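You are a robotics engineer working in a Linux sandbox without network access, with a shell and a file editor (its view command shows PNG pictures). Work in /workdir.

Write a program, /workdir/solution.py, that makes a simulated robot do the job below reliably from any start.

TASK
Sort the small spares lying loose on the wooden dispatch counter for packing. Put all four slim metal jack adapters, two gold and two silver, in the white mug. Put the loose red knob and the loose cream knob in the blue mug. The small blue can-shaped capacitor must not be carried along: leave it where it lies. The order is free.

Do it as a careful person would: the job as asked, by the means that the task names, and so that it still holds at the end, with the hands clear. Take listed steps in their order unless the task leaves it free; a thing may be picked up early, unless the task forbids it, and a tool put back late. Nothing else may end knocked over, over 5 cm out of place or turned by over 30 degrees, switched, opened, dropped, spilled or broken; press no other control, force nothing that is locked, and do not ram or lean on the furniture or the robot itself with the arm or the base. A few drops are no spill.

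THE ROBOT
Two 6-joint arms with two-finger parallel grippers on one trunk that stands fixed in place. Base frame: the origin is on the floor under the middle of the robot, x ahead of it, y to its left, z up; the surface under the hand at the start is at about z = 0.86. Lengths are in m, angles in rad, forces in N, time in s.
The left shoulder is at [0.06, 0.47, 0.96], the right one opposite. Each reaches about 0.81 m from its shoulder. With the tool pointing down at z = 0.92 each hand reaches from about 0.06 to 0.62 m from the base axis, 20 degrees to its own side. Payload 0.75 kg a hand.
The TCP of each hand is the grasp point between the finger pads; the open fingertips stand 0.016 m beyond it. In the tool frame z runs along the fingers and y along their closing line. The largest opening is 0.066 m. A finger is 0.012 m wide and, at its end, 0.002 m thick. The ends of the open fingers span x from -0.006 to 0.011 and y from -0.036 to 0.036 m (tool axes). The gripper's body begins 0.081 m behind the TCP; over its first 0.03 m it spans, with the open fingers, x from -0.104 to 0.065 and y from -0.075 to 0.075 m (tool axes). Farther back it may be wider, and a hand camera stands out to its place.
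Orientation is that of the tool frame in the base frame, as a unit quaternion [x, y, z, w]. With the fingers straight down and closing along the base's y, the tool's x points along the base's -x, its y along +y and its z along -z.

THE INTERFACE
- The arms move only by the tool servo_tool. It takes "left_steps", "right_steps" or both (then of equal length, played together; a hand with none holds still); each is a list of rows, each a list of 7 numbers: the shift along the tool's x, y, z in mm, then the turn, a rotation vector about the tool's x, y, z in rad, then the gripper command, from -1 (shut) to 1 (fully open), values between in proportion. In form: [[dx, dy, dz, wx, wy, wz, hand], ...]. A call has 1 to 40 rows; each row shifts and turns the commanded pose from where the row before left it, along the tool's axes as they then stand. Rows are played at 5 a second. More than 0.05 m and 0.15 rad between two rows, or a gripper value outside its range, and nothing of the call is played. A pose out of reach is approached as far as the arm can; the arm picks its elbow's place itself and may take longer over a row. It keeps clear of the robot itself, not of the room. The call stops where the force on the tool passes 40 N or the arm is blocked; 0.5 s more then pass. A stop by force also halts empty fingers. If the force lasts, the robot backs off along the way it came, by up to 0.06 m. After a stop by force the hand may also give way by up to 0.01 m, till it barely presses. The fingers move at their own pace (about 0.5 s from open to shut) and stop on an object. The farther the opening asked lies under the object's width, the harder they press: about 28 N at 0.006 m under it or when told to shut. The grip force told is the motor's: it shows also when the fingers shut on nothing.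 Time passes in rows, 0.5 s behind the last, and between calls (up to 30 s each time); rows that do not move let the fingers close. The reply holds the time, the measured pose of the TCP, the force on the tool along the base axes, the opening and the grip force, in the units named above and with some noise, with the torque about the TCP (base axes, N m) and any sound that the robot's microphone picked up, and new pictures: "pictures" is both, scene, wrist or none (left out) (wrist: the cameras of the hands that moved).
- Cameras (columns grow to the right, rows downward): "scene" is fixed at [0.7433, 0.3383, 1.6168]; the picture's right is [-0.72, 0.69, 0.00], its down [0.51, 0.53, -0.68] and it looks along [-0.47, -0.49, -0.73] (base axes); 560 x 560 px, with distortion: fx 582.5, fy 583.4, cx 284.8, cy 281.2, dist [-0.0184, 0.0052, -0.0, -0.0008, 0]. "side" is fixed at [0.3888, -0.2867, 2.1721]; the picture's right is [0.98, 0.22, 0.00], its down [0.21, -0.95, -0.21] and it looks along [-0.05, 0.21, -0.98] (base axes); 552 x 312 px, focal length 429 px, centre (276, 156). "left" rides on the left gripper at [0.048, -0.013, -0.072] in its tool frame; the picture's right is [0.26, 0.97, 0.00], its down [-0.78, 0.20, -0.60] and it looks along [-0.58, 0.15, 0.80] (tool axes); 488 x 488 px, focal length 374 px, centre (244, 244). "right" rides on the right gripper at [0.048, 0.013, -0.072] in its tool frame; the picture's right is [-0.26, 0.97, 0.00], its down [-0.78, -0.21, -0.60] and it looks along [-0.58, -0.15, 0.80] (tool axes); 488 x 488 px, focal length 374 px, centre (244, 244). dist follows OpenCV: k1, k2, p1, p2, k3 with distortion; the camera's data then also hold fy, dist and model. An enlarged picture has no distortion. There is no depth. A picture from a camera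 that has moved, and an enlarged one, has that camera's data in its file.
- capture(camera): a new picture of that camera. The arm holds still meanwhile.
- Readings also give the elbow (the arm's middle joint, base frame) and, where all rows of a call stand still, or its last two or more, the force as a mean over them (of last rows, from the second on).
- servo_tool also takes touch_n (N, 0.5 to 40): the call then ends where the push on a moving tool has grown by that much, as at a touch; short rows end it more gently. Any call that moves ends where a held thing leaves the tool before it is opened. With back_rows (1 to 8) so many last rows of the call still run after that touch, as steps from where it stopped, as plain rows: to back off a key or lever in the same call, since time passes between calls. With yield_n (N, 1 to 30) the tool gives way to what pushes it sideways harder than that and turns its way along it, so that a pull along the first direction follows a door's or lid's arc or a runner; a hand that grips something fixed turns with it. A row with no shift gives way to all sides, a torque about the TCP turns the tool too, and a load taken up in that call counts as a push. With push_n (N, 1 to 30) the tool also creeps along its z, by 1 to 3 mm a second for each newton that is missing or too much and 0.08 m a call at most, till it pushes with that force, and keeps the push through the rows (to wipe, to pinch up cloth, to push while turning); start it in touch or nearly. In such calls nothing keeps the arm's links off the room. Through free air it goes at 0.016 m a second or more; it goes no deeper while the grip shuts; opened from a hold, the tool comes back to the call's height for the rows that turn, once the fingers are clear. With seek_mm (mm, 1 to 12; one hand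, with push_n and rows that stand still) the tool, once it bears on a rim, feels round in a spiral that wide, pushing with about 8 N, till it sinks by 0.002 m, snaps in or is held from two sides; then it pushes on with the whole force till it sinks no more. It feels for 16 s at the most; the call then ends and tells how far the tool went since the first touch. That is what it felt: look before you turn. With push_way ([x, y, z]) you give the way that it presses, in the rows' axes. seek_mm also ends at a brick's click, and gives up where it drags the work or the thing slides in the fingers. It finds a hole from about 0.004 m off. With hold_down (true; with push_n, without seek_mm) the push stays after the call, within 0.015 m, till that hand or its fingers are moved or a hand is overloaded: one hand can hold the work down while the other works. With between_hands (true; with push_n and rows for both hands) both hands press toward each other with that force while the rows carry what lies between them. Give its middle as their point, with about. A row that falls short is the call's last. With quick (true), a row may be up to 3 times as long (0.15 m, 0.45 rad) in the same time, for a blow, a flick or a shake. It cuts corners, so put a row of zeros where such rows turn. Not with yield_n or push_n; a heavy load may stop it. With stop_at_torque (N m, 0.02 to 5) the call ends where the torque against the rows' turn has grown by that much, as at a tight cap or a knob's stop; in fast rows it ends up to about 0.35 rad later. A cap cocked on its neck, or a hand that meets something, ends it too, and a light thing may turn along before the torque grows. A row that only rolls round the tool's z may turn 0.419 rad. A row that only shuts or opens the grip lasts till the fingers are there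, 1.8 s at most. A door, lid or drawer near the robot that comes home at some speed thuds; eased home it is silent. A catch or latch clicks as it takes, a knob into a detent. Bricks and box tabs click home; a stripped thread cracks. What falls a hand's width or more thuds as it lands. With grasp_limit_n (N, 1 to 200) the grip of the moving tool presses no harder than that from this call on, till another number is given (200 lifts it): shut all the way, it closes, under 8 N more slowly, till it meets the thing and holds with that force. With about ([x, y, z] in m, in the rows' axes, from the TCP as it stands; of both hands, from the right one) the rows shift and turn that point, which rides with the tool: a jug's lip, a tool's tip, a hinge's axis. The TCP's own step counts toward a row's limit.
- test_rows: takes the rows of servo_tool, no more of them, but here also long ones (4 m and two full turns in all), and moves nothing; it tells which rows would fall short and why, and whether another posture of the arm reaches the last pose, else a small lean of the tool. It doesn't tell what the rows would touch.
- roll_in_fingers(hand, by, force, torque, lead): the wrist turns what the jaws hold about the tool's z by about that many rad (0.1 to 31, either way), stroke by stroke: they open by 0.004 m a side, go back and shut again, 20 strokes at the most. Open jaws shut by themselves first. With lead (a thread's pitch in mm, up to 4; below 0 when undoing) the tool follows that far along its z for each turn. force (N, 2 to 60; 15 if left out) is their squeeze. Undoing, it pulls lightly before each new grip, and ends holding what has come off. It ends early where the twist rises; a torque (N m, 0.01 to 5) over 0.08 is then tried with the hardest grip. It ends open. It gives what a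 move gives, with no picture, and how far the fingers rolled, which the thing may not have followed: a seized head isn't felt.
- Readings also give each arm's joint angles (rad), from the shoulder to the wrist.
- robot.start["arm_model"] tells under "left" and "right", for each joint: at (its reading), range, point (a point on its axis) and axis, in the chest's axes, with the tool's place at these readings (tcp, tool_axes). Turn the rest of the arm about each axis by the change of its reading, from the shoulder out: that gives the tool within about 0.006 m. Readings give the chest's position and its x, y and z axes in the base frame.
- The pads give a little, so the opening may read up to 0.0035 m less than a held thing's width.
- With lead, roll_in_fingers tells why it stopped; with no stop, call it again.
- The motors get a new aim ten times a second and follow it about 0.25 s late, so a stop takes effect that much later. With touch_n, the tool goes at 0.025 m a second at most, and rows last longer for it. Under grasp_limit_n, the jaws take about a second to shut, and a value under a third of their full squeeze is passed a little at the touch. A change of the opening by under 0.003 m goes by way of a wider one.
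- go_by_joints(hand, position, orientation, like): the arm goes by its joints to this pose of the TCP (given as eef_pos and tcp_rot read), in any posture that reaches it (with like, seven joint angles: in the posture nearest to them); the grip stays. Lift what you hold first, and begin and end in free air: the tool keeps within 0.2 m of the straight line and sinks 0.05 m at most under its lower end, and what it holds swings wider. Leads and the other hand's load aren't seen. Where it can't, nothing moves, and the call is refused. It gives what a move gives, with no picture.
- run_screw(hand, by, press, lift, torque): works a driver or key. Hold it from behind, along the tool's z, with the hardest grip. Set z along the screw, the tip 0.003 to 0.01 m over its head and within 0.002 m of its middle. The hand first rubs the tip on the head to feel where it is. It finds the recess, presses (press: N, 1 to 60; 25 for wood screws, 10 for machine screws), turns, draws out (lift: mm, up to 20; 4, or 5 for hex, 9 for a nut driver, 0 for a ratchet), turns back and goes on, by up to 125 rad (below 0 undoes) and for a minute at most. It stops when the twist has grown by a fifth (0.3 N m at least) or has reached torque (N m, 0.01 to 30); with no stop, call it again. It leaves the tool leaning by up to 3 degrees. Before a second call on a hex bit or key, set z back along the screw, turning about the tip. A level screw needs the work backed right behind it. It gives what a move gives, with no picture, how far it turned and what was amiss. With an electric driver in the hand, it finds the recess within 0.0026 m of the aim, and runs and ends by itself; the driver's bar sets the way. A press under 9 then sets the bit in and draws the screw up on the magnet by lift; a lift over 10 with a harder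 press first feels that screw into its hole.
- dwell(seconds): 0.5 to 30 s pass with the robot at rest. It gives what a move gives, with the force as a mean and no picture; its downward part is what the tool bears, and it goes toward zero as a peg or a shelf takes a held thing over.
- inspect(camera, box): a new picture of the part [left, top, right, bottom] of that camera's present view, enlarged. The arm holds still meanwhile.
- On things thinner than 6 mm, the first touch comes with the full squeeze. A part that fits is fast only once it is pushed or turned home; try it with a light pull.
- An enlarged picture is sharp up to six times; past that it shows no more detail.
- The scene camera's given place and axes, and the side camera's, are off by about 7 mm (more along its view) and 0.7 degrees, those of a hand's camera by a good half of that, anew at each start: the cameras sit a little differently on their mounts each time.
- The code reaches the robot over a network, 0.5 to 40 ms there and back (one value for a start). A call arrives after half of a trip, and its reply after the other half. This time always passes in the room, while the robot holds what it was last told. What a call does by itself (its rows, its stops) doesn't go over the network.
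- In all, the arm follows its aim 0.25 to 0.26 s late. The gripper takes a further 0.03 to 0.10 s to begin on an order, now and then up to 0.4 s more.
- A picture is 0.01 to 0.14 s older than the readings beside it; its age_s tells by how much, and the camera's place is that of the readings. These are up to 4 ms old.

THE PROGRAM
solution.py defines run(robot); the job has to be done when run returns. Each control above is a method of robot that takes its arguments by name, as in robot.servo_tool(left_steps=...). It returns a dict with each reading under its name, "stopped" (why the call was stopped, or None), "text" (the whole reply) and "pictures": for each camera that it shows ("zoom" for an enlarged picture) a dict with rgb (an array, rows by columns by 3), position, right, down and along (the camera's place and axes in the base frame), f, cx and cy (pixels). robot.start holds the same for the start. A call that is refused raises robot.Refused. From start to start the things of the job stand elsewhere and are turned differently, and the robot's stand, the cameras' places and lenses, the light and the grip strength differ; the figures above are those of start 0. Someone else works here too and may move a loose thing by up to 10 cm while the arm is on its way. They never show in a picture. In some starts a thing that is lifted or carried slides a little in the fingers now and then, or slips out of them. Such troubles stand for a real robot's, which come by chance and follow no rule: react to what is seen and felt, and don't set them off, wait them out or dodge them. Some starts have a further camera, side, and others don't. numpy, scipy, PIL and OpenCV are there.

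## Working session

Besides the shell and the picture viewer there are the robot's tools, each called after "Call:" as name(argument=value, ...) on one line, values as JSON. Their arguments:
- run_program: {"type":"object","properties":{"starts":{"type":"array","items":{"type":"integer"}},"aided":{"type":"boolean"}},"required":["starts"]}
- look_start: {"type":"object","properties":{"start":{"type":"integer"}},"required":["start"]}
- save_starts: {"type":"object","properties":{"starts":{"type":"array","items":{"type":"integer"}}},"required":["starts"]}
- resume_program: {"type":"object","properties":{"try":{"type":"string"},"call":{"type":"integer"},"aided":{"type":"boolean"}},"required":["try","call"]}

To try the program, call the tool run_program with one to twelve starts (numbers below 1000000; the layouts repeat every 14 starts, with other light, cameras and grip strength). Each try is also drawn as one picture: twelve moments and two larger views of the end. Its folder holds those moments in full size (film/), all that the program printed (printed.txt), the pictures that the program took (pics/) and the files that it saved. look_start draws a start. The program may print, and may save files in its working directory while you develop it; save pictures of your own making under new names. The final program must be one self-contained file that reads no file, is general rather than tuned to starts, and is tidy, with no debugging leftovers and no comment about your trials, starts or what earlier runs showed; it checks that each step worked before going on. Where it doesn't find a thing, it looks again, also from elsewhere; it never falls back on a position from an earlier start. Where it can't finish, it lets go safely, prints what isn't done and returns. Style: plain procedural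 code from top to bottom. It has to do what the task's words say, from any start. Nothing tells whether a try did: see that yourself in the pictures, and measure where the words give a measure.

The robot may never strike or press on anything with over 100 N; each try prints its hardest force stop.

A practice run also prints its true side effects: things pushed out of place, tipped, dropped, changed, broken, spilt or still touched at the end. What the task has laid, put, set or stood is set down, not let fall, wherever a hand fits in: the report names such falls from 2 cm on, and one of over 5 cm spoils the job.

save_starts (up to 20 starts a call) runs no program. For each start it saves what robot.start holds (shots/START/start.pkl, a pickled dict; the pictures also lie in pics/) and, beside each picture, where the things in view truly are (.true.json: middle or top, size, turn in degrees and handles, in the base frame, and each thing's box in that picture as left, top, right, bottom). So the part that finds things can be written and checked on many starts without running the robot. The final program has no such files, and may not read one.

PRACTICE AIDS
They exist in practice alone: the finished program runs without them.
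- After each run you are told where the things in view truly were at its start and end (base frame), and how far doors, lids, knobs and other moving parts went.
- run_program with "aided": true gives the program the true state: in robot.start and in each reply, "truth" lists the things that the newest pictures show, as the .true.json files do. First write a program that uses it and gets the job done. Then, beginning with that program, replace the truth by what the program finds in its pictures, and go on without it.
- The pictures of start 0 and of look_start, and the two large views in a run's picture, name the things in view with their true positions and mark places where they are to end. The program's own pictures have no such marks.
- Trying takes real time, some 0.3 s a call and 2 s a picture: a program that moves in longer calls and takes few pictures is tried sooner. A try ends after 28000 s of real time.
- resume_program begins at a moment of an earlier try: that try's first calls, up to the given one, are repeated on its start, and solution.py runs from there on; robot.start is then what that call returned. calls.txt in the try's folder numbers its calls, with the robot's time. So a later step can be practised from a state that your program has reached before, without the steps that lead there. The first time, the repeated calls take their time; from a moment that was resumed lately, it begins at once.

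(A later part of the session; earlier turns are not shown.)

```bash
cd /workdir && wc -l src/*.py && cat src/00_head.py src/10_geom.py src/20_view.py src/30_calib.py
```

```text
   66 src/00_head.py
  181 src/10_geom.py
  103 src/20_view.py
   60 src/30_calib.py
  151 src/40_find.py
  129 src/45_plan.py
  126 src/50_move.py
   62 src/55_check.py
  120 src/60_job.py
  998 total
"""Sorts the jack adapters into the white mug and the two knobs into the blue mug.

Both hand cameras look over the counter. The wood's grain in their pictures calibrates the arms, and the pictures
together give a map of the spares, the mugs and the other things. Each spare is then gripped, lowered into its mug and
looked for there. Whenever something isn't as the map says, the counter is surveyed anew.

Lengths are in m and angles in rad. A pose is a place and a frame, whose columns are the tool's or the camera's axes.
"""
import cv2
import numpy as np
from scipy import ndimage, optimize, spatial, stats
from scipy.spatial.transform import Rotation

COUNTER_Z = 0.86
AREA_LOW = np.array([0.26, -0.52])      # the part of the counter that is mapped
AREA_HIGH = np.array([0.74, 0.40])
FARTHEST_PICK = 0.67                    # along x
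CELL = 0.001                            # of the maps made of it
STENCIL = CELL * np.dstack([*np.mgrid[-50:51, -50:51], np.zeros((101, 101))])
MUG_RADIUS = 0.039
MUG_HEIGHT = 0.095
MUG_WALL = 0.0045
SAFE_Z = COUNTER_Z + MUG_HEIGHT + 0.04  # hand and load travel above this

# The outline of a mug's handle: outward from the mug's axis and down from its rim.
MUG_HANDLE = [(0.039, 0.01), (0.062, 0.013), (0.078, 0.034), (0.078, 0.056), (0.062, 0.078), (0.039, 0.082)]

MAX_SURVEYS = 20
MAX_IDLE_SURVEYS = 5                    # in a row, with no spare put away

# Each kind's number and mug, and the heights of its grip point and of the fingertips over the counter.
# Then the fingers' gap on the way down, just before the grip, in the grip and for letting go.
KINDS = {"adapter": {"count": 4, "mug": "white", "grip": 0.0062, "tips": 0.001,
                     "gap": 0.026, "snug": 0.017, "held": (0.008, 0.014), "loose": 0.022},
         "knob": {"count": 2, "mug": "blue", "grip": 0.0125, "tips": 0.0045,
                  "gap": 0.038, "snug": 0.031, "held": (0.01, 0.03), "loose": 0.032}}

UP = np.array([0.0, 0.0, 1.0])
FINGERS_DOWN = np.diag([-1.0, 1.0, -1.0])
JOINTS = [0, 1, 3, 4, 5, 6]             # the third joint reading is a dummy
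HAND_LENGTH = 0.2                       # from the wrist to the TCP
REACH = 0.585                           # from the shoulder to the wrist, with the elbow still bent
TIP = 0.016                             # from the TCP to the fingertips
GRIP = np.array([0.003, 0.0, 0.011])    # where a small thing sits between the fingertips
MAX_LEAN = 1.2
MAX_ROLL = 2.75
MAX_COST = 45                           # dearer plans are too cramped to try
PASS_ON_COST = 4                        # of laying a spare down for the other hand
HOVER = 0.022                           # the last part of the way down, which is taken in small steps
FRICTION = 7.0                          # the joints' friction reads as this upward force on a freely sinking hand
WIDE_OPEN = 0.066
NO_LOAD = np.zeros((0, 3))

# The fingers' rail, the camera, its bracket and the motor: ranges along the tool's x, y and z.
HAND_BLOCKS = [((-0.025, 0.026), (-0.08, 0.08), (-0.1, -0.067)), ((0.035, 0.069), (-0.032, 0.032), (-0.1, -0.066)),
               ((-0.12, -0.04), (-0.028, 0.028), (-0.13, -0.091)), ((-0.04, 0.04), (-0.039, 0.039), (-0.2, -0.1))]

# How far off these may be: the arm's and the wrist's joints, the foot's place and axes, the camera's place and axes.
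ERROR_SPREAD = np.repeat([0.012, 0.04, 0.0012, 0.02, 0.003, 0.005], 3)

# Where the left hand looks from, mirrored for the right one: x, y, z, tilt and roll in degrees.
LOOKOUTS = np.array([(0.31, 0.38, 1.09, 5, -55), (0.51, 0.44, 1.11, 8, -100), (0.53, 0.22, 1.14, 30, -145),
                     (0.54, 0.07, 1.11, 45, -130), (0.33, 0.12, 1.11, 5, 10), (0.38, 0.03, 1.16, 40, 135),
                     (0.42, 0.08, 1.05, 5, 115)])


# ---------------------------------------------------------------- geometry

def rot(vector):
    return cv2.Rodrigues(np.asarray(vector, float))[0]


def rotvec(matrix):
    return Rotation.from_matrix(matrix).as_rotvec()


def norm(vectors):
    return np.linalg.norm(vectors, axis=-1)


def unit(vectors):
    return vectors / norm(vectors)[..., None]


def heading(angle):
    """Level unit vectors at these angles."""
    return np.stack([np.cos(angle), np.sin(angle), np.zeros_like(angle)], axis=-1)


def combinations(*choices):
    """All combinations of these choices, as one array for each."""
    return [values.ravel() for values in np.meshgrid(*choices)]


def make_arm(start, name):
    """The arm's chain in the base frame, its hand's state and its calibration (none yet)."""
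    model = start["arm_model"][name]
    chest, origin = np.array(start["chest axes"]), np.array(start["chest position"])
    points = np.array(model["point"])[JOINTS] @ chest + origin
    return {"name": name, "side": np.sign(points[0, 1]), "shoulder": points[1], "points": points,
            "axes": unit(np.array(model["axis"])[JOINTS] @ chest),
            "rest": np.array(model["at"])[JOINTS], "limits": np.array(model["range"])[JOINTS].T,
            "tcp": model["tcp"] @ chest + origin, "frame": rot(rotvec((model["tool_axes"] @ chest).T)),
            "gap": WIDE_OPEN, "load": NO_LOAD, "error": 0 * ERROR_SPREAD}


def other_arm(job, arm):
    return next(other for other in job["arms"] if other is not arm)


def read_pose(reply, arm):
    return np.array(reply[arm["name"] + "_eef_pos"]), Rotation.from_quat(reply[arm["name"] + "_tcp_rot"]).as_matrix()


def read_joints(reply, arm):
    return np.array(reply[arm["name"] + "_joint angles"])[JOINTS]


def forward(arm, joints):
    """The tool's place and axes at these joint angles, and its Jacobian."""
    turn, shift, axes, points = np.eye(3), np.zeros(3), [], []
    for axis, point, angle in zip(arm["axes"], arm["points"], joints - arm["rest"]):
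        axes.append(turn @ axis)
        points.append(turn @ point + shift)
        turn = turn @ rot(axis * angle)
        shift = points[-1] - turn @ point
    place = turn @ arm["tcp"] + shift
    return place, turn @ arm["frame"], np.hstack([np.cross(axes, place - points), axes]).T


def inverse(arm, place, frame, joints):
    """The joint angles near the given ones that bring the tool to this pose."""
    for _ in range(30):
        now_place, now_frame, jacobian = forward(arm, joints)
        miss = np.r_[place - now_place, rotvec(frame @ now_frame.T)]
        if norm(miss) < 1e-5:
            break
        step = np.linalg.solve(jacobian.T @ jacobian + 1e-5 * np.eye(6), jacobian.T @ miss)
        joints = joints + step * min(1.0, 0.5 / norm(step))
    return joints


def true_chain(arm):
    """The arm's chain with the errors of its joints and its foot."""
    turn = rot(arm["error"][9:12])
    shift = arm["error"][6:9] + arm["shoulder"] - turn @ arm["shoulder"]
    return {"points": arm["points"] @ turn.T + shift, "axes": arm["axes"] @ turn.T,
            "rest": arm["rest"] - arm["error"][:6], "tcp": turn @ arm["tcp"] + shift, "frame": turn @ arm["frame"]}


def true_pose(arm, place, frame, joints):
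    """Where something on the hand truly is when it is read at this pose."""
    read_place, read_frame, _ = forward(arm, joints)
    real_place, real_frame, _ = forward(true_chain(arm), joints)
    turn = real_frame @ read_frame.T
    return real_place + turn @ (place - read_place), turn @ frame


def hand_pose(reply, arm):
    """The tool's true place and axes."""
    return true_pose(arm, *read_pose(reply, arm), read_joints(reply, arm))


def bearing(arm, places):
    """The turn about the vertical from straight ahead to each place, seen from the shoulder."""
    ahead = unit((places - arm["shoulder"]) * [1, 1, 0])
    return np.stack(np.broadcast_arrays(ahead, np.cross(UP, ahead), UP), axis=-1)


def hand_frame(arm, place, lean, roll):
    """Tool axes from a lean (outward, sideways) and a roll, both relative to the arm's plane."""
    return bearing(arm, place) @ rot([lean[1], -lean[0], 0]) @ rot(UP * roll) @ FINGERS_DOWN


def lean_and_roll(arm, places, frames):
    """The inverse of hand_frame."""
    local = bearing(arm, places).swapaxes(-1, -2) @ frames @ FINGERS_DOWN
    lean = -local[..., :2, 2] / np.sinc(np.arccos(np.minimum(local[..., 2:, 2], 1.0)) / np.pi)
    return lean, np.arctan2(local[..., 1, 0] - local[..., 0, 1], local[..., 0, 0] + local[..., 1, 1])


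def stretch(arm, place, frame):
    """How far the wrist is from the shoulder at this pose."""
    return norm(place - HAND_LENGTH * frame[..., 2] - arm["shoulder"])


def within_reach(arm, place, frame):
    """These tool axes, leant outward as far as the arm needs to reach the place."""
    step = rot(-0.004 * bearing(arm, place)[:, 1])
    while stretch(arm, place, frame) > REACH and frame[2, 2] < -np.cos(MAX_LEAN):
        frame = step @ frame
    return frame


def finger_points(gap):
    """Points along the edges of each finger, in the tool's axes."""
    z = np.linspace(TIP, -0.07, 18)
    half_width = np.interp(-z, [-TIP, 0.05], [0.005, 0.028])
    thickness = np.interp(-z, [-TIP, 0.033, 0.055], [0.002, 0.024, 0.026])
    middle = np.interp(-z, [-TIP, 0.05], [GRIP[0], 0])
    finger = np.vstack([np.column_stack([middle + edge * half_width, gap / 2 + outer * thickness, z])
                        for edge in (-1, 1) for outer in (0, 1)])
    return finger, finger * [1, -1, 1]


def hand_points(gap):
    """Points all over the hand, in the tool's axes."""
    parts = list(finger_points(gap))
    for block in HAND_BLOCKS:
        ticks = [np.linspace(low, high, int((high - low) / 0.02) + 2) for low, high in block]
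        parts.append(np.column_stack(combinations(*ticks)))
    return np.vstack(parts)


def mug_points(mug):
    """The corners of a mug's body and of its handle."""
    rim = mug["place"] + MUG_RADIUS * heading(np.arange(0, 2 * np.pi, 0.2))
    handle = [mug["place"] + out * mug["handle"] - down * UP + aside * np.cross(UP, mug["handle"])
              for aside in (-0.008, 0.008) for out, down in MUG_HANDLE]
    return np.vstack([rim, rim - MUG_HEIGHT * UP]), np.array(handle)


def spare_points(spare):
    """The corners of a spare's outline."""
    if spare["kind"] == "knob":
        return spare["place"] + 0.014 * heading(np.arange(8) * np.pi / 4)
    return np.array([spare["place"] + along * spare["way"] + side * radius * np.cross(UP, spare["way"])
                     for along, radius in ((-0.0145, 0.0062), (0.0435, 0.0032)) for side in (-1, 1)])


def gripped_way(spare, frames):
    """The way that the spare points once fingers with these axes have turned it square to them."""
    square = unit(np.cross(frames[..., 1], UP))
    return square * np.copysign(1, square @ spare["way"])[..., None]


def in_hand(spare, grasp):
    """The corners of a spare's outline in the axes of the hand that grips it."""
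    return (spare_points({**spare, "way": gripped_way(spare, grasp[1])}) - grasp[0]) @ grasp[1]


def carried(spare, grasp, pose):
    """The spare as it lies when the hand has gripped it at the one pose and let it go at the other."""
    turn, way = pose[1] @ grasp[1].T, gripped_way(spare, grasp[1])
    return {**spare, "place": pose[0] + turn @ (spare["place"] - grasp[0]), "way": turn @ way}


# ---------------------------------------------------------------- pictures

def project(view, points):
    """The pixels at which the view shows these points."""
    rays = (points - view["place"]) @ (view["frame"] @ view["lens"].T)
    return rays[..., :2] / np.maximum(rays[..., 2:], 1e-3)


def unproject(view, pixels):
    """The points of the counter that these pixels show."""
    to_ray = view["frame"] @ np.linalg.inv(view["lens"])
    rays = pixels @ to_ray[:, :2].T + to_ray[:, 2]
    return view["place"] + rays * (COUNTER_Z - view["place"][2]) / rays[..., 2:]


def level_grid(height, low=AREA_LOW, high=AREA_HIGH, step=CELL):
    """Points at this height over the counter, x by y."""
    xs, ys = (np.arange(low[axis], high[axis] - step / 2, step) for axis in (0, 1))
    return np.stack(np.broadcast_arrays(xs[:, None], ys, COUNTER_Z + height), axis=-1)


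def sample(view, layer, grid):
    """What a layer of the view holds where the grid's points appear in it."""
    return cv2.remap(layer.astype(np.float32), project(view, grid).astype(np.float32), None, cv2.INTER_LINEAR)


def blur(values, weights, width):
    """The weighted mean of the values around each cell."""
    weights = weights.astype(np.float32)
    return cv2.GaussianBlur(values * weights, (0, 0), width) / (cv2.GaussianBlur(weights, (0, 0), width) + 1e-3)


def outline(view, points):
    """The pixels that a convex solid with these corners covers."""
    covered = np.zeros(view["rgb"].shape[:2], np.uint8)
    points = points[(points - view["place"]) @ view["frame"][:, 2] > 0.01]
    if len(points):
        cv2.fillConvexPoly(covered, cv2.convexHull(project(view, points).astype(np.int32)), 1)
    return cv2.dilate(covered, np.ones((9, 9), np.uint8)) > 0


def colours(view):
    """The redness, yellowness and brightness of each pixel."""
    red, green, blue = cv2.split(np.log(cv2.GaussianBlur(view["rgb"].astype(np.float32), (0, 0), 0.8) + 4))
    return np.dstack([red - green, green - blue, green])


def make_view(arm, reply):
    """The hand camera's picture in this reply, with the camera's pose and lens."""
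    picture = reply["pictures"][arm["name"]]
    frame = rot(rotvec(np.column_stack([picture["right"], picture["down"], picture["along"]])))
    lens = np.array([[picture["f"], 0, picture["cx"] - 0.5], [0, picture["f"], picture["cy"] - 0.5], [0, 0, 1]])
    view = {"arm": arm, "reply": reply, "joints": read_joints(reply, arm), "rgb": np.asarray(picture["rgb"]),
            "read": (np.array(picture["position"]), frame), "lens": lens}
    correct_view(view)
    return view


def correct_view(view):
    """Puts the view's camera where the calibration says that it was."""
    (place, frame), mount = view["read"], view["arm"]["error"][12:]
    place, frame = place + frame @ mount[:3], frame @ rot(mount[3:])
    view["place"], view["frame"] = true_pose(view["arm"], place, frame, view["joints"])


def wood_colour(views):
    """How the counter looks to the camera that took these views."""
    grid = level_grid(0, step=0.004)
    samples = np.concatenate([sample(view, colours(view), grid).reshape(-1, 3) for view in views])
    wood = np.array([0.37, 0.5, 4.4])
    for spread in ([0.2, 0.3, 1.0], [0.1, 0.2, 0.8], [0.07, 0.15, 0.7]):
        wood = np.median(samples[(abs(samples - wood) < spread).all(axis=1)], axis=0)
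    return wood


def add_layers(view):
    """Adds the colours relative to the wood nearby, how unlike wood they are, and where the hand hides nothing."""
    arm = view["arm"]
    place, frame = hand_pose(view["reply"], arm)
    solids = [*finger_points(view["reply"][arm["name"] + "_finger_gap"]), arm["load"]]
    view["clear"] = ~np.any([outline(view, place + solid @ frame.T) for solid in solids], axis=0)
    tints = colours(view) - arm["wood"]
    wood = (abs(tints) < [0.12, 0.3, 0.9]).all(axis=-1) & view["clear"]
    red, yellow, bright = (layer - cv2.resize(blur(layer[::4, ::4], wood[::4, ::4], 10), wood.shape[::-1])
                           for layer in cv2.split(tints))
    unlike = norm(np.dstack([(red - 0.2 * yellow) / 0.055, yellow / 0.12, np.maximum(bright / 0.3, -bright / 0.6)]))
    view["layers"] = np.dstack([red, yellow, bright, np.clip(unlike - 1, 0, 1)]).astype(np.float16)


def top_view(views, grid, mugs=()):
    """The mean of the views' layers at the grid's points, and where any view sees them past hands and mugs."""
    total, weights = 0, 1e-6
    for view in views:
        clear = view["clear"].copy()
        for mug in mugs:
            for solid in mug_points(mug):
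                clear &= ~outline(view, solid)
        rays = view["place"] - grid
        weight = (sample(view, clear, grid) > 0.99) * rays[..., 2] / norm(rays) ** 2
        total, weights = total + weight[..., None] * sample(view, view["layers"], grid), weights + weight
    return *cv2.split((total / weights[..., None]).astype(np.float32)), weights > 0.5


# ---------------------------------------------------------------- calibration

def add_grain(view):
    """Finds marks in the wood's grain, described as they look from straight above."""
    middle = np.clip(unproject(view, view["lens"][:2, 2])[:2], AREA_LOW, AREA_HIGH)
    grid = level_grid(0, np.maximum(AREA_LOW, middle - 0.25), np.minimum(AREA_HIGH, middle + 0.25))
    _, _, bright, unlike, seen = top_view([view], grid)
    steep = norm(grid - view["place"]) < 2 * (view["place"][2] - COUNTER_Z)
    wood = ndimage.binary_erosion(seen & steep & (unlike < 0.9), iterations=3)
    grain = np.clip(128 + 1200 * wood * (blur(bright, wood, 0.8) - blur(bright, wood, 5)), 0, 255).astype(np.uint8)
    sift = cv2.SIFT_create(nfeatures=1500, contrastThreshold=0.015, edgeThreshold=12)
    marks = sift.detect(grain, ndimage.binary_erosion(wood, iterations=3).astype(np.uint8))
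    upright = {mark.pt: cv2.KeyPoint(*mark.pt, max(mark.size, 4), 0) for mark in marks}
    marks, view["looks"] = sift.compute(grain, list(upright.values()))
    view["spots"] = grid[0, 0, :2] + CELL * np.array([mark.pt[::-1] for mark in marks]).reshape(-1, 2)
    view["marks"] = project(view, np.insert(view["spots"], 2, COUNTER_Z, axis=1))


def match_grain(first, second):
    """The pixels at which two views show the same marks, or None."""
    if min(len(first["spots"]), len(second["spots"])) < 12:
        return None
    near = (spatial.distance.cdist(first["spots"], second["spots"]) < 0.09).astype(np.uint8)
    pairs = np.array([(two[0].queryIdx, two[0].trainIdx)
                      for two in cv2.BFMatcher().knnMatch(first["looks"], second["looks"], 2, near)
                      if len(two) == 2 and two[0].distance < 0.8 * two[1].distance])
    if len(pairs) < 12:
        return None
    warp, fits = cv2.estimateAffine2D(first["spots"][pairs[:, 0]] / CELL, second["spots"][pairs[:, 1]] / CELL,
                                      ransacReprojThreshold=2.5)
    if warp is None or fits.sum() < 12 or abs(warp[:, :2] - np.eye(2)).max() > 0.3:
        return None
    pairs = pairs[fits[:, 0] > 0][::int(fits.sum()) // 60 + 1]
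    return first, first["marks"][pairs[:, 0]], second, second["marks"][pairs[:, 1]]


def calibrate(arms, views):
    """Finds the errors of the joints, the arms' feet and the cameras' mounts. Tells whether the views agree then."""
    for arm in arms:
        arm["wood"] = wood_colour([view for view in views if view["arm"] is arm])
    for view in views:
        add_layers(view)
        add_grain(view)
    links = [match_grain(first, second) for index, first in enumerate(views) for second in views[:index]]
    links = [link for link in links if link]
    if len(links) < 2 * len(views):
        return False

    def misses(guess):
        for arm, error in zip(arms, guess.reshape(2, -1)):
            arm["error"] = error * ERROR_SPREAD
        for view in views:
            correct_view(view)
        pixels = np.vstack([project(second, unproject(first, here)) - there for first, here, second, there in links])
        return np.r_[3 * guess, (pixels / (1 + norm(pixels)[:, None] ** 2) ** 0.25).ravel()]

    fit = optimize.least_squares(misses, np.zeros(2 * len(ERROR_SPREAD)), method="lm", ftol=1e-4, x_scale=1.0)
    return np.median(abs(misses(fit.x))) < 0.7
```

```bash
cd /workdir && cat src/40_find.py src/45_plan.py
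```

```text
# ---------------------------------------------------------------- finding things

def disc(radius):
    return cv2.getStructuringElement(cv2.MORPH_ELLIPSE, (2 * round(radius / CELL) + 1,) * 2)


def correlate(layer, kernel):
    return cv2.filter2D(layer.astype(np.float32), -1, kernel.astype(np.float32), borderType=cv2.BORDER_CONSTANT)


def peak(scores):
    return np.unravel_index(np.argmax(scores), scores.shape)


def look_up(layer, points):
    """What a map of the counter holds at these points."""
    cells = np.clip(np.round((points[..., :2] - AREA_LOW) / CELL).astype(int), 0, np.array(layer.shape) - 1)
    return layer[cells[..., 0], cells[..., 1]]


def rim_scores(views, grid):
    """How well a mug's bright rim, or its inner half, fits about each of the grid's points, from -1 to 1."""
    _, _, bright, _, seen = top_view(views, grid)
    ridge = seen * np.clip((bright - blur(bright, seen, 3)) / 0.1, -1, 1)
    rings = [abs(norm(STENCIL) - MUG_RADIUS + share * MUG_WALL) < 0.0008 for share in (0.5, 0.8)]
    return np.max([correlate(ridge, ring) / np.maximum(correlate(seen, ring), 0.35 * ring.sum()) for ring in rings], 0)


def check_mug(view, place):
    """How far from this place the view shows a mug's rim. None where it shows none near it."""
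    grid = level_grid(MUG_HEIGHT, place - 0.06, place + 0.06)
    scores = rim_scores([view], grid) * (norm(grid - place) < 0.008)
    return grid[peak(scores)] - place if scores.max() > 0.4 else None


def handle_way(views, place):
    """The direction in which the handle of the mug at this place stands out."""
    ways = heading(np.radians(np.arange(0, 360, 3)))
    arc = np.linspace(-1.0, 1.0, 9)[:, None]
    bows = place + ways[:, None] * (MUG_RADIUS + 0.031 * np.cos(arc)) + UP * (0.028 * np.sin(arc) - 0.045)
    pale = np.maximum(-top_view(views, bows, [{"place": place, "handle": 0 * UP}])[0], 0).mean(axis=1)
    return ways[np.argmax(pale - 0.4 * (np.roll(pale, 6) + np.roll(pale, -6)))]


def find_mugs(views):
    """The mugs by colour, each with the middle of its rim and its handle's direction."""
    grid = level_grid(MUG_HEIGHT)
    scores, mugs = rim_scores(views, grid), {}
    while scores.max() > 0.5 and len(mugs) < 2:
        place = grid[peak(scores)]
        if sum(check_mug(view, place) is not None for view in views) >= 3:
            red = top_view(views, level_grid(0.01, place - 0.02, place + 0.02))[0].mean()
            mugs.setdefault("blue" if red < -0.3 else "white", {"place": place, "handle": handle_way(views, place)})
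        scores[norm(grid - place) < 1.8 * MUG_RADIUS] = 0
    return mugs


def near_mug(mug, radius):
    """The cells of the counter's map within this radius of the mug's axis."""
    return norm(level_grid(MUG_HEIGHT) - mug["place"]) < radius


def counter_view(views, mugs):
    """The top view of the counter, in which the mugs' shadows count as bare wood."""
    red, yellow, bright, unlike, seen = top_view(views, level_grid(0.006), mugs.values())
    shade = np.any([near_mug(mug, 0.12) for mug in mugs.values()], axis=0) & (bright < 0)
    shade &= (abs(red + 0.11 * bright) < 0.06 * (1 - bright)) & (abs(yellow + 0.22 * bright) < 0.06 * (2 - bright))
    unlike[ndimage.binary_opening(shade, disc(0.003))] = 0
    return red, yellow, bright, unlike, seen


def footprint(kind, way):
    """The cells that a knob, or an adapter with its pin pointing this way, covers about its grip point."""
    if kind == "knob":
        return norm(STENCIL) < 0.0135
    along, across = STENCIL @ way, abs(STENCIL @ np.cross(UP, way))
    return (abs(along) < 0.0145) & (across < 0.0062) | (along > 0) & (along < 0.0435) & (across < 0.0032)


def has_spare_colours(kind, red, yellow, bright):
    """Whether these tints are those of a red or cream knob, or of a gold or silver adapter."""
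    if np.percentile(red + yellow, 20) < -0.77:     # the blue capacitor
        return False
    colourless = -0.3 < np.median(red) < -0.07
    if kind == "knob":
        return np.median(red) > 0.45 or colourless and np.median(bright) > 0
    return np.percentile(yellow - red, 85) > 0.24 or colourless


def find_spares(views, mugs, least):
    """The spares on the counter whose outline fits by at least this share, the clearest first."""
    grid = level_grid(0)
    *tints, unlike, seen = counter_view(views, mugs)
    bare = seen & (unlike < 0.25)
    tints = [tint - blur(tint, bare, 12) for tint in tints]
    framed = np.pad(np.where(seen, unlike, 1), 40, constant_values=1)
    small = seen * cv2.morphologyEx(framed, cv2.MORPH_TOPHAT, disc(0.019))[40:-40, 40:-40]
    shapes = [("knob", heading(0.0))] + [("adapter", way) for way in heading(np.radians(np.arange(0, 360, 5)))]
    scores, best = np.zeros_like(small), np.zeros(small.shape, int)
    for index, shape in enumerate(shapes):
        inside = footprint(*shape)
        around = abs(CELL * ndimage.distance_transform_edt(~inside) - 0.0055) < 0.0025
        score = correlate(small, inside / inside.sum() - around / around.sum())
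        best[score > scores] = index
        scores = np.maximum(scores, score)
    scores *= cv2.dilate(cv2.erode(bare.astype(np.uint8), disc(0.008)), disc(0.04)) * (grid[..., 0] < FARTHEST_PICK)
    spares = []
    while scores.max() > least:
        cell = peak(scores)
        kind, way = shapes[best[cell]]
        points = grid[cell] + STENCIL[footprint(kind, way)]
        if has_spare_colours(kind, *(look_up(tint, points[look_up(seen, points)]) for tint in tints)):
            place = np.r_[grid[cell][:2], COUNTER_Z + KINDS[kind]["grip"]]
            spares.append({"kind": kind, "place": place, "way": way, "score": scores[cell]})
        for along in (0, 0.02 * (kind == "adapter")):
            scores[norm(grid - grid[cell] - along * way) < 0.026] = 0
    return spares


def map_counter(views, mugs, spares):
    """How tall the things on the counter are, mugs and spares aside, and how far each cell is from the front edge."""
    grid = level_grid(0)
    red, yellow, _, unlike, seen = counter_view(views, mugs)
    taken = ~seen | (cv2.GaussianBlur(unlike, (0, 0), 2) > np.where(red > 0.02, 0.2, 0.5))
    bare = ndimage.binary_opening(~taken, iterations=6)
    slope, front = stats.siegelslopes(*grid[bare.argmax(axis=0), np.arange(bare.shape[1])][bare.any(axis=0)][::5, :2].T)
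    inland = grid[..., 0] - front - slope * grid[..., 1]
    taken &= (inland > 0.004) & ~cover([spare_points(spare) for spare in spares], 0.005)
    taken = ndimage.binary_fill_holes(cv2.morphologyEx(taken.astype(np.uint8), cv2.MORPH_OPEN, disc(0.007)))
    labels, count = ndimage.label(taken)
    blobs = np.arange(count + 1)
    standing = taken & (ndimage.sum(taken, labels, blobs)[labels] * CELL ** 2 > 0.001)
    wooden = (ndimage.mean(seen & (abs(red - 0.12) < 0.12) & (abs(yellow - 0.1) < 0.15), labels, blobs) > 0.5)[labels]
    heights = np.where(taken & wooden, 0.08, 0.025 * taken)
    for height in (0.03, 0.045, 0.06):
        grid = level_grid(height)
        for view in views:
            standing &= sample(view, view["clear"] & (view["layers"][..., 3] == 0), grid) < 0.99
        heights[standing & ~wooden] = height + 0.015
    return heights, inland


def cover(solids, margin=0.0):
    """The cells of the counter's map under convex solids with these corners."""
    covered = np.zeros(np.round((AREA_HIGH - AREA_LOW) / CELL).astype(int), np.uint8)
    for points in solids:
        cells = np.round((points[:, :2] - AREA_LOW) / CELL)
        cv2.fillConvexPoly(covered, cv2.convexHull(cells[:, ::-1].astype(np.int32)), 1)
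    return cv2.dilate(covered, disc(margin)) > 0


# ---------------------------------------------------------------- planning

def obstacle_tops(job, spare):
    """The height of everything on the counter but this spare. What lies beyond the farthest thing is off limits."""
    grid = level_grid(0)
    others = [spare_points(other) for other in job["spares"] if other is not spare]
    tops = np.maximum(job["heights"], 0.02 * cover(others, 0.002))
    for mug in job["mugs"].values():
        tops[cover(mug_points(mug)[1:])] = MUG_HEIGHT - 0.01
        tops[near_mug(mug, MUG_RADIUS)] = MUG_HEIGHT
    tops[grid[..., 0] > max(thing["place"][0] for thing in [spare, *job["mugs"].values()]) + 0.075] = 0.4
    return (COUNTER_Z + tops).astype(np.float32)


def placed(points, places, frames):
    """Points on the hand in the base frame, for many poses."""
    return places[:, None] + points @ frames.transpose(0, 2, 1)


def overlap(tops, points, places, frames, margin):
    """How far each pose would have to rise to stay this far beside what is taller, the upper parts also over it."""
    grown, depth = cv2.dilate(tops, disc(margin)), -np.inf
    for part in np.array_split(points, 20):
        solid = placed(part, places, frames)
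        rise = look_up(grown, solid) - solid[..., 2] + margin * np.clip(-part[:, 2] / 0.06, 0, 1)
        depth = np.maximum(depth, rise.max(axis=1))
    return depth


def crowding(tops, points, places, frames):
    """The cost of coming near to things, for many poses. Touching a tall one is ruled out."""
    tall = np.where(tops > COUNTER_Z + 0.04, tops, 0)
    cost = np.where(overlap(tall, points, places, frames, 0.001) > 0, np.inf, 0)
    for margin, weight in ((0.001, 10), (0.005, 2), (0.012, 0.5)):
        depth = overlap(tops, points, places, frames, margin)
        cost += weight * (np.clip(depth / 0.004, 0, 1) + np.clip(depth / 0.02, 0, 4))
    return cost


def excess(values, free, scale):
    """The cost of values that go beyond a free amount."""
    return (np.maximum(values - free, 0) / scale) ** 2


def cheapest(arm, gap, tops, places, frames, costs):
    """The least cost, crowding included, among those of the poses that the arm can take, and that pose."""
    leans, rolls = lean_and_roll(arm, places, frames)
    fit = (stretch(arm, places + HOVER * UP, frames) < REACH) & (abs(rolls) < MAX_ROLL) & (leans[:, 0] > -0.35)
    if not fit.any():
        return np.inf, None
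    places, frames = places[fit], frames[fit]
    costs = (costs + 0.05 * rolls ** 2)[fit] + crowding(tops, hand_points(gap), places, frames)
    return costs.min(), (places[np.argmin(costs)], frames[np.argmin(costs)])


def plan_grasp(job, arm, spare, tops):
    """The cost of the best grasp of the spare with this arm, and its pose."""
    kind = KINDS[spare["kind"]]
    turns, skews = (range(0, 360, 20), 0) if spare["kind"] == "knob" else ((0, 180), range(-30, 31, 10))
    turn, skew, lean, pitch = combinations(turns, skews, range(-28, 29, 4), range(-52, 53, 4))
    yaw = np.degrees(np.arctan2(spare["way"][1], spare["way"][0])) + turn + skew
    frames = Rotation.from_euler("ZXY", np.column_stack([yaw, lean, pitch]), degrees=True).as_matrix() @ FINGERS_DOWN
    places = spare["place"] - frames @ GRIP
    lowest = places[:, 2] + (frames[:, 2] @ np.vstack(finger_points(kind["gap"])).T).min(axis=1)
    places += frames[:, :, 2] * (np.maximum(COUNTER_Z + kind["tips"] - lowest, 0) / frames[:, 2, 2])[:, None]
    costs = (skew / 15) ** 2 + (lean / 10) ** 2 + excess(abs(lean), 20, 4) + (pitch / 30) ** 2
    costs += abs(skew) / 5 * (look_up(tops, spare["place"] + 0.035 * gripped_way(spare, frames)) > COUNTER_Z + 0.01)
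    for place, frame in job["failed grasps"]:
        costs += 4 * (norm(places - place) < 0.03) * (frames[:, :, 1] @ frame[:, 1] > 0.8)
    return cheapest(arm, kind["gap"], tops, places, frames, costs)


def plan_release(arm, load, gap, mug, tops):
    """The cost of the best pose that holds this load deep in the mug with room to open to this gap, and the pose."""
    tilt, aside, roll, short = combinations(range(0, 61, 5), range(-20, 21, 10), range(-150, 151, 25),
                                            (-0.006, 0, 0.006, 0.014))
    frames = np.array([hand_frame(arm, mug["place"], row[:2], row[2]) for row in np.radians([tilt, aside, roll]).T])
    places = mug["place"] - short[:, None] * bearing(arm, mug["place"])[:, 0] - frames @ load.mean(axis=0)
    hand, tops = hand_points(gap), np.where(near_mug(mug, MUG_RADIUS - MUG_WALL), COUNTER_Z + 0.03, tops)
    height = overlap(tops, np.vstack([hand, load]), places, frames, 0.004) + 0.003
    places += height[:, None] * UP
    spread = norm((placed(load, places, frames) - mug["place"])[..., :2]).max(axis=1)
    hanging = np.maximum(-(frames[:, 2] @ hand.T).min(axis=1) - TIP, 0)
    costs = (height / 0.01 + (tilt / 45) ** 2 + excess(tilt, 45, 5) + (aside / 20) ** 2 + (frames[:, 2, 1] / 0.3) ** 2
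             + hanging / 0.02 + excess(spread, 0.022, 0.006))
    costs[(height > 0.008) | (stretch(arm, places + 2 * HOVER * UP, frames) > REACH)] = np.inf
    return costs.min(), (places[np.argmin(costs)], frames[np.argmin(costs)])


def plan_set_down(job, arm, spare, grasp, tops):
    """A pose that lays the spare on a bare place which both hands reach, lengthwise to the other arm."""
    x, y, yaw = combinations(np.arange(0.33, 0.52, 0.015), np.arange(-0.15, 0.16, 0.015), np.radians(range(0, 360, 20)))
    places = np.column_stack([x, y, np.full_like(x, grasp[0][2])])
    turns = Rotation.from_rotvec(np.outer(yaw, UP)).as_matrix()
    frames, away = turns @ grasp[1], places - other_arm(job, arm)["shoulder"]
    room = CELL * ndimage.distance_transform_edt((tops < COUNTER_Z + 0.005) & (job["inland"] > 0))
    room = look_up(room, placed(in_hand(spare, grasp), places, frames)).min(axis=1)
    costs = 30 * norm(away) - 150 * np.minimum(room, 0.04) + 3 * np.cross(turns @ spare["way"], unit(away))[:, 2] ** 2
    cost, pose = cheapest(arm, KINDS[spare["kind"]]["gap"], tops, places, frames, costs - 0.5 * np.cos(yaw))
    return pose if np.isfinite(cost) else grasp


def plan_direct(job, arm, spare, tops):
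    """The cost of this arm's grasp, the further cost of its pose in the mug, and the two poses."""
    cost, grasp = plan_grasp(job, arm, spare, tops)
    if cost > MAX_COST:
        return np.inf, np.inf, None, None
    kind = KINDS[spare["kind"]]
    further, release = plan_release(arm, in_hand(spare, grasp), kind["loose"], job["mugs"][kind["mug"]], tops)
    return cost, further, grasp, release


def plan_move(job, spare, tops):
    """The best arm for the spare, its grasp and its pose in the mug, or None where there is no safe way.

    The pose in the mug is None where the spare is better passed on to the other hand.
    """
    options = []
    for arm in job["arms"]:
        cost, further, grasp, release = plan_direct(job, arm, spare, tops)
        options.append((cost + further, arm, grasp, release))
        if grasp and further > PASS_ON_COST:
            passed_on = carried(spare, grasp, plan_set_down(job, arm, spare, grasp, tops))
            further = PASS_ON_COST + sum(plan_direct(job, other_arm(job, arm), passed_on, tops)[:2])
            options.append((cost + further, arm, grasp, None))
    cost, *plan = min(options, key=lambda option: option[0])
    return plan if cost < MAX_COST else None
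```

```bash
cd /workdir && cat src/50_move.py src/55_check.py src/60_job.py
```

```text
# ---------------------------------------------------------------- moving

def follow(job, arm, poses, speed=0.2, rest=0):
    """Takes the hand from where it is through these true poses. Tells whether nothing stopped it."""
    grip = float(np.clip(2 * arm["gap"] / WIDE_OPEN - 1, -1, 1))
    (place, frame), joints, rows = read_pose(job["reply"], arm), read_joints(job["reply"], arm), []
    for true_place, true_frame in poses:
        joints = inverse(true_chain(arm), true_place, true_frame, joints)
        goal, goal_frame, _ = forward(arm, joints)
        turn = rotvec(frame.T @ goal_frame)
        count = int(max(norm(goal - place) / (speed / 5), norm(turn) / 0.148)) + 1
        for _ in range(count):
            rows.append([*(1000 * (goal - place) @ frame / count).tolist(), *(turn / count).tolist(), grip])
            frame = frame @ rot(turn / count)
        place = goal
    rows += [[0, 0, 0, 0, 0, 0, grip]] * rest
    for first in range(0, len(rows), 40):
        job["reply"] = job["robot"].servo_tool(**{arm["name"] + "_steps": rows[first:first + 40]})
        if job["reply"]["stopped"]:
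            return False
    return True


def set_gap(job, arm, gap):
    """Opens or shuts the fingers with the arm at rest."""
    arm["gap"] = gap
    follow(job, arm, [], rest=4)


def read_gap(job, arm):
    return job["reply"][arm["name"] + "_finger_gap"]


def take_view(job, arm):
    """A new picture from this hand's camera."""
    view = make_view(arm, {**job["reply"], **job["robot"].capture(camera=arm["name"])})
    if "wood" in arm:
        add_layers(view)
    return view


def line(arm, start, goal):
    """Poses along a straight line, all in reach, that roll the way round which the wrist allows."""
    (lean0, roll0), (lean1, roll1) = lean_and_roll(arm, *start), lean_and_roll(arm, *goal)
    swing = rotvec(bearing(arm, start[0]).T @ bearing(arm, goal[0]))[2]
    count = int(max(norm(goal[0] - start[0]) / 0.03, norm([roll1 - roll0 + swing, *(lean1 - lean0)]) / 0.125)) + 1
    poses = []
    for share in np.arange(1, count + 1) / count:
        place = start[0] + share * (goal[0] - start[0])
        frame = hand_frame(arm, place, lean0 + share * (lean1 - lean0), roll0 + share * (roll1 - roll0))
        poses.append((place, within_reach(arm, place, frame)))
    return poses


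def above(arm, place, frame):
    """The pose over this one at which the hand and its load pass over everything on the counter."""
    points = np.vstack([hand_points(arm["gap"]), arm["load"]])
    for _ in range(3):
        place = np.r_[place[:2], max(place[2], SAFE_Z - (points @ frame[2]).min())]
        frame = within_reach(arm, place, frame)
    return place, frame


def lift(job, arm):
    """Raises the hand straight up to the travelling height. Tells whether it got there."""
    for _ in range(4):
        pose = hand_pose(job["reply"], arm)
        top = above(arm, *pose)
        if top[0][2] - pose[0][2] < 0.012:
            return True
        follow(job, arm, line(arm, pose, (top[0] + 0.012 * UP, top[1])), speed=0.1)
    return False


def travel(job, arm, place, frame, around=None):
    """Goes over the things on the counter to, or to above, this pose. It passes in front of the place `around`."""
    if not lift(job, arm):
        return False
    poses = line(arm, hand_pose(job["reply"], arm), above(arm, place, frame))
    if around is not None:
        for point, _ in poses[:-1]:
            if abs(point[1] - around[1]) < 0.085:
                point[0] = min(point[0], around[0] - np.sqrt(0.085 ** 2 - (point[1] - around[1]) ** 2))
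    return follow(job, arm, [above(arm, *pose) for pose in poses], rest=4)


def lower(job, arm, place, frame, height):
    """Comes straight down to this height over the pose. Tells whether it got there."""
    top, goal = above(arm, place, frame), place + height * UP
    way = line(arm, hand_pose(job["reply"], arm), top) + line(arm, top, (goal, frame))
    return follow(job, arm, way, speed=0.1) and norm(hand_pose(job["reply"], arm)[0] - goal) < 0.04


def settle(job, arm, place, tolerance):
    """Takes the last of the way down in small steps, to the place or to a touch. Tells how far off it ends.

    The wrist takes up what is amiss sideways, so that shoulder and elbow keep moving one way against their friction.
    """
    now, frame = hand_pose(job["reply"], arm)
    friction = FRICTION
    for _ in range(10):
        aside, over = norm((place - now)[:2]), now[2] - place[2]
        if aside < 0.002 and abs(over) < tolerance:
            break
        step = np.r_[(place - now)[:2], -min(over, 0.001 + 0.75 * over, 0.02 if aside < 0.003 else 0.002)]
        swing = step - UP * (step @ frame[:, 2]) / frame[2, 2]
        aim = now + step, rot(np.cross(frame[:, 2], swing) / HAND_LENGTH) @ frame
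        if not follow(job, arm, [aim], speed=0.05):
            return np.inf
        now, frame = hand_pose(job["reply"], arm)
        force = job["reply"][arm["name"] + "_force"][2]
        if now[2] - aim[0][2] < 0.2 * abs(step[2]):
            friction = max(friction, force)
        elif force > friction + (2.5 if now[2] - place[2] < 0.004 else 8):
            follow(job, arm, [(now + 0.005 * UP, frame)], speed=0.05)
            break
    return norm(place - now)


def park(job, arm):
    """Takes the hand to its own side, out of the other's way."""
    place = np.array([0.27, 0.5 * arm["side"], 1.04])
    if norm((hand_pose(job["reply"], arm)[0] - place)[:2]) > 0.05:
        travel(job, arm, place, hand_frame(arm, place, (0, 0), 0))


# ---------------------------------------------------------------- looking and checking

def on_map(job, kind):
    """How many spares of this kind lie on the counter, as far as is known."""
    return sum(spare["kind"] == kind for spare in job["spares"])


def survey(job, number):
    """Looks over the counter, from other places each time, and maps it. Tells whether both mugs were found."""
    views, angle = [], 2.4 * number
    shift = min(number, 1) * np.array([-0.015, 0.04 * np.cos(angle), 0, 0, 12 * np.sin(angle)])
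    for arm in job["arms"]:
        park(job, other_arm(job, arm))
        arm["gap"] = WIDE_OPEN
        for x, y, z, tilt, roll in LOOKOUTS + shift:
            place = np.array([x, y * arm["side"], z])
            travel(job, arm, place, hand_frame(arm, place, (np.radians(tilt), 0), np.radians(roll) * arm["side"]))
            views.append(take_view(job, arm))
    job["calibrated"] = job["calibrated"] or calibrate(job["arms"], views)
    job["mugs"] = find_mugs(views) if job["calibrated"] else {}
    if len(job["mugs"]) < 2:
        return False
    job["spares"] = []
    for spare in find_spares(views, job["mugs"], 0.45):
        missing = job["to do"][spare["kind"]] > on_map(job, spare["kind"])
        if spare["score"] > 0.57 or missing and job["idle"]:
            job["spares"].append(spare)
    job["heights"], job["inland"] = map_counter(views, job["mugs"], job["spares"])
    return True


def still_there(job, arm, place, cells):
    """Whether the hand's camera shows more than bare wood in these cells about the place."""
    *_, unlike, seen = top_view([take_view(job, arm)], place + STENCIL)
    return unlike[cells & seen].sum() >= 0.35 * (cells & seen).sum()


def holds(job, arm, thinnest=0.002, thickest=0.04):
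    """Whether the fingers are shut on something of such a width."""
    return arm["gap"] == 0 and thinnest < read_gap(job, arm) < thickest


def look_into(job, arm, mug):
    """The colours of the mug's floor, seen from above. None where the mug isn't there."""
    arm["gap"] = WIDE_OPEN
    way = mug["place"] - arm["shoulder"]
    place = arm["shoulder"] + min(norm(way), 0.71) * unit(way)
    travel(job, arm, place, hand_frame(arm, place, (0.55, -0.3 * arm["side"]), 2.6 * arm["side"]))
    view = take_view(job, arm)
    shift = check_mug(view, mug["place"])
    if shift is None:
        return None
    floor = mug["place"] + shift + STENCIL - (MUG_HEIGHT - 0.017) * UP
    return cv2.GaussianBlur(sample(view, colours(view), floor), (0, 0), 2.5)


def changed_share(before, after):
    """The share of a mug's floor that differs between two looks."""
    change = (after - before)[norm(STENCIL) < 0.028]
    return np.mean(norm((change - np.median(change, axis=0)) / [0.08, 0.1, 0.3]) > 1)


# ---------------------------------------------------------------- the job

def let_go(job, arm, gap):
    """Opens the fingers to this gap and takes the hand up."""
    set_gap(job, arm, gap)
    arm["load"] = NO_LOAD
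    lift(job, arm)


def grip(job, arm, kind, place, frame):
    """Shuts the fingers. A hand that leans sideways first narrows them, which lets it reach deeper."""
    if abs(frame[2, 1]) > 0.2:
        set_gap(job, arm, kind["snug"])
        room = (kind["gap"] - kind["snug"]) / 2 * abs(frame[2, 1]) + 0.001
        settle(job, arm, place - frame[:, 2] * room / frame[2, 2], 0.0008)
    set_gap(job, arm, 0)


def pick_up(job, arm, spare, grasp):
    """Grips the spare and lifts it. Tells whether the hand has it."""
    kind = KINDS[spare["kind"]]
    arm["gap"] = kind["gap"]
    body = footprint(spare["kind"], spare["way"]) & (norm(STENCIL) < 0.014)
    if (travel(job, arm, *grasp) and lower(job, arm, *grasp, HOVER) and still_there(job, arm, spare["place"], body)
            and settle(job, arm, grasp[0], 0.0012) < 0.006):
        grip(job, arm, kind, *grasp)
    if holds(job, arm, *kind["held"]):
        arm["load"] = in_hand(spare, hand_pose(job["reply"], arm))
        if lift(job, arm) and holds(job, arm):
            return True
    job["failed grasps"].append(grasp)
    let_go(job, arm, kind["gap"])
    return False


def put_in(job, arm, spare, mug, release):
    """Lowers the spare into the mug and opens the fingers there. Tells whether it was in them until then."""
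    place, frame = release
    wrong = next(other for other in job["mugs"].values() if other is not mug)
    if not travel(job, arm, mug["place"] - frame @ [0.005, 0, 0.095], frame, around=wrong["place"]):
        return False
    shift = check_mug(take_view(job, arm), mug["place"])
    inside = (shift is not None and holds(job, arm) and lower(job, arm, place + shift, frame, 2 * HOVER)
              and still_there(job, arm, mug["place"] + shift, norm(STENCIL) < 0.032)
              and settle(job, arm, place + shift, 0.003) < 0.008 and holds(job, arm))
    if inside:
        let_go(job, arm, KINDS[spare["kind"]]["loose"])
    return inside


def set_down(job, arm, spare, grasp, tops):
    """Lays the spare where both hands reach it, or else back. Tells whether it was in the fingers until then."""
    for pose in 2 * [plan_set_down(job, arm, spare, grasp, tops), grasp]:
        down = (holds(job, arm) and travel(job, arm, *pose) and lower(job, arm, *pose, HOVER)
                and settle(job, arm, pose[0], 0.0012) < 0.015 and holds(job, arm))
        if down:
            spare.update(carried(spare, grasp, pose))
            break
    let_go(job, arm, KINDS[spare["kind"]]["gap"])
    return down


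def sort_spare(job, spare):
    """Brings one spare to its mug, or to the other hand. Tells whether all went as the map of the counter says."""
    mug, tops = job["mugs"][KINDS[spare["kind"]]["mug"]], obstacle_tops(job, spare)
    plan = plan_move(job, spare, tops)
    if plan is None:
        return True
    arm, grasp, release = plan
    park(job, other_arm(job, arm))
    if release is None:
        return pick_up(job, arm, spare, grasp) and set_down(job, arm, spare, grasp, tops)
    if mug.get("seen by") is not arm:
        mug["seen by"], mug["floor"] = arm, look_into(job, arm, mug)
    if mug["floor"] is None or not pick_up(job, arm, spare, grasp):
        return False
    released = put_in(job, arm, spare, mug, release)
    if holds(job, arm):     # the mug is gone from its place and may stand anywhere near it
        tops[near_mug(mug, 0.15)] = COUNTER_Z + MUG_HEIGHT
        set_down(job, arm, spare, grasp, tops)
        return False
    arm["load"] = NO_LOAD
    lift(job, arm)
    before, mug["floor"] = mug["floor"], look_into(job, arm, mug)
    if mug["floor"] is None or changed_share(before, mug["floor"]) < (0.04 if released else 0.2):
        return False
    job["to do"][spare["kind"]] = max(job["to do"][spare["kind"]] - 1, 0)
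    job["spares"] = [other for other in job["spares"] if other is not spare]
    job["idle"] = 0
    return released


def sort_spares(job):
    """Goes twice through the spares on the map, for those passed on or hemmed in, until the map fails."""
    for _ in range(2):
        for spare in job["spares"]:
            if not sort_spare(job, spare):
                return


def run(robot):
    """Surveys the counter and sorts what lies there, until all spares are in their mugs and a survey shows no more."""
    job = {"robot": robot, "reply": robot.start, "arms": [make_arm(robot.start, name) for name in ("left", "right")],
           "to do": {kind: KINDS[kind]["count"] for kind in KINDS},
           "calibrated": False, "spares": [], "failed grasps": [], "idle": 0}
    for number in range(MAX_SURVEYS):
        mapped = survey(job, number)
        if not job["spares"] and not any(job["to do"].values()):
            break
        job["idle"] += 1
        if mapped:
            sort_spares(job)
        if job["idle"] == MAX_IDLE_SURVEYS:
            break
    for arm in job["arms"]:
        park(job, arm)
    for kind, count in job["to do"].items():
        count = max(count, on_map(job, kind))
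        if count:
            print(f"Not done: {count} {kind}(s) not seen to arrive in the {KINDS[kind]['mug']} mug.")
```

```bash
cd /workdir && sed -n 1,60p runs/016_start220/dev.txt | cut -c1-220; ls runs/016_start220
```

```text
[30 t=58.5] calibrate (True, None)
[30 t=58.5] calibrate links 80 marks 3881 miss 0.22
[30 t=58.5] check_mug (array([ 1., -2.,  0.]), 0.96)
[30 t=58.5] check_mug (array([ 0., -1.,  0.]), 0.95)
[30 t=58.5] check_mug (array([ 0., -1.,  0.]), 1.0)
[30 t=58.5] check_mug (array([0., 0., 0.]), 0.99)
[30 t=58.5] check_mug (array([ 0., -1.,  0.]), 1.0)
[30 t=58.5] check_mug (array([0., 0., 0.]), 1.0)
[30 t=58.5] check_mug (array([-1., -2.,  0.]), 0.42)
[30 t=58.5] check_mug (array([0., 0., 0.]), 0.95)
[30 t=58.5] check_mug (array([0., 0., 0.]), 0.95)
[30 t=58.5] check_mug (array([0., 0., 0.]), 1.0)
[30 t=58.5] check_mug (array([0., 0., 0.]), 1.0)
[30 t=58.5] check_mug (array([0., 0., 0.]), 1.0)
[30 t=58.5] check_mug (array([0., 0., 0.]), 0.98)
[30 t=58.5] check_mug (None, 0.0)
[30 t=58.5] check_mug (array([0., 1., 0.]), 0.78)
[30 t=58.5] check_mug (array([0., 0., 0.]), 0.86)
[30 t=58.5] check_mug (array([2., 0., 0.]), 0.82)
[30 t=58.5] check_mug (array([0., 0., 0.]), 0.85)
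[30 t=58.5] check_mug (array([0., 0., 0.]), 0.93)
[30 t=58.5] check_mug (array([0., 0., 0.]), 0.92)
[30 t=58.5] check_mug (None, 0.0)
[30 t=58.5] check_mug (array([0., 0., 0.]), 0.98)
[30 t=58.5] check_mug (array([1., 0., 0.]), 0.99)
[30 t=58.5] check_mug (array([0., 0., 0.]), 0.94)
[30 t=58.5] check_mug (array([3., 2., 0.]), 0.86)
[30 t=58.5] check_mug (array([0., 1., 0.]), 1.0)
[30 t=58.5] check_mug (array([-1.,  0.,  0.]), 1.0)
[30 t=58.5] check_mug (None, 0.36)
[30 t=58.5] find_mugs {'blue': ([573.0, 56.0], 87), 'white': ([573.0, -93.0], -6)}
[30 t=58.5]   name True adapter blue 0.26 gold 0.51 [ 0.07  0.43 -0.42]
[30 t=58.5]   name True knob blue 0.57 gold -0.68 [ 0.79 -0.05 -0.75]
[30 t=58.5]   name True adapter blue 0.21 gold 0.54 [ 0.08  0.37 -0.33]
[30 t=58.5]   name True adapter blue -0.52 gold -0.06 [-0.16 -0.25 -0.08]
[30 t=58.5]   name True adapter blue -0.48 gold 0.07 [-0.15 -0.2  -0.1 ]
[30 t=58.5]   name True knob blue -0.27 gold 0.05 [-0.13 -0.1   0.37]
[30 t=58.5]   name False adapter blue -0.67 gold -0.03 [ 0.08 -0.6  -0.13]
[30 t=58.5] find_spares adapter(422,12,130)0.88 knob(483,44,0)0.87 adapter(383,-87,-175)0.84 adapter(464,-79,-165)0.82 adapter(412,-44,180)0.76 knob(507,197,0)0.74
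[30 t=58.5] survey (True, 0, None)
[30 t=58.5] plan_move adapter(422,12,130)0.88 right grasp [10  6 77] release [ 30 -10 150]
[32 t=72.1] check_mug (array([0., 0., 0.]), 0.82)
[34 t=82.9] lower True err [-0.7  1.2  1.5]
[35 t=82.9] still_there True
[37 t=84.5] settle True n=2 err [ 0.  -1.1 -0.7]
[41 t=91.7] pick_up (False, 0.0257)
[71 t=153.7] check_mug (array([ 2., -2.,  0.]), 0.97)
[71 t=153.7] check_mug (array([ 0., -2.,  0.]), 0.97)
[71 t=153.7] check_mug (array([ 0., -1.,  0.]), 1.0)
[71 t=153.7] check_mug (array([ 0., -3.,  0.]), 0.81)
[71 t=153.7] check_mug (array([0., 0., 0.]), 1.0)
[71 t=153.7] check_mug (array([-3., -1.,  0.]), 0.5)
[71 t=153.7] check_mug (None, 0.23)
[71 t=153.7] check_mug (array([0., 0., 0.]), 0.92)
[71 t=153.7] check_mug (array([0., 0., 0.]), 0.97)
[71 t=153.7] check_mug (array([0., 1., 0.]), 0.99)
[71 t=153.7] check_mug (array([0., 0., 0.]), 1.0)
[71 t=153.7] check_mug (array([0., 0., 0.]), 1.0)
[71 t=153.7] check_mug (array([0., 0., 0.]), 1.0)
[71 t=153.7] check_mug (None, 0.16)
cal.pkl
calls.txt
dev.txt
film
film.png
floors.pkl
log.pkl
pics
printed.txt
solution.py
```

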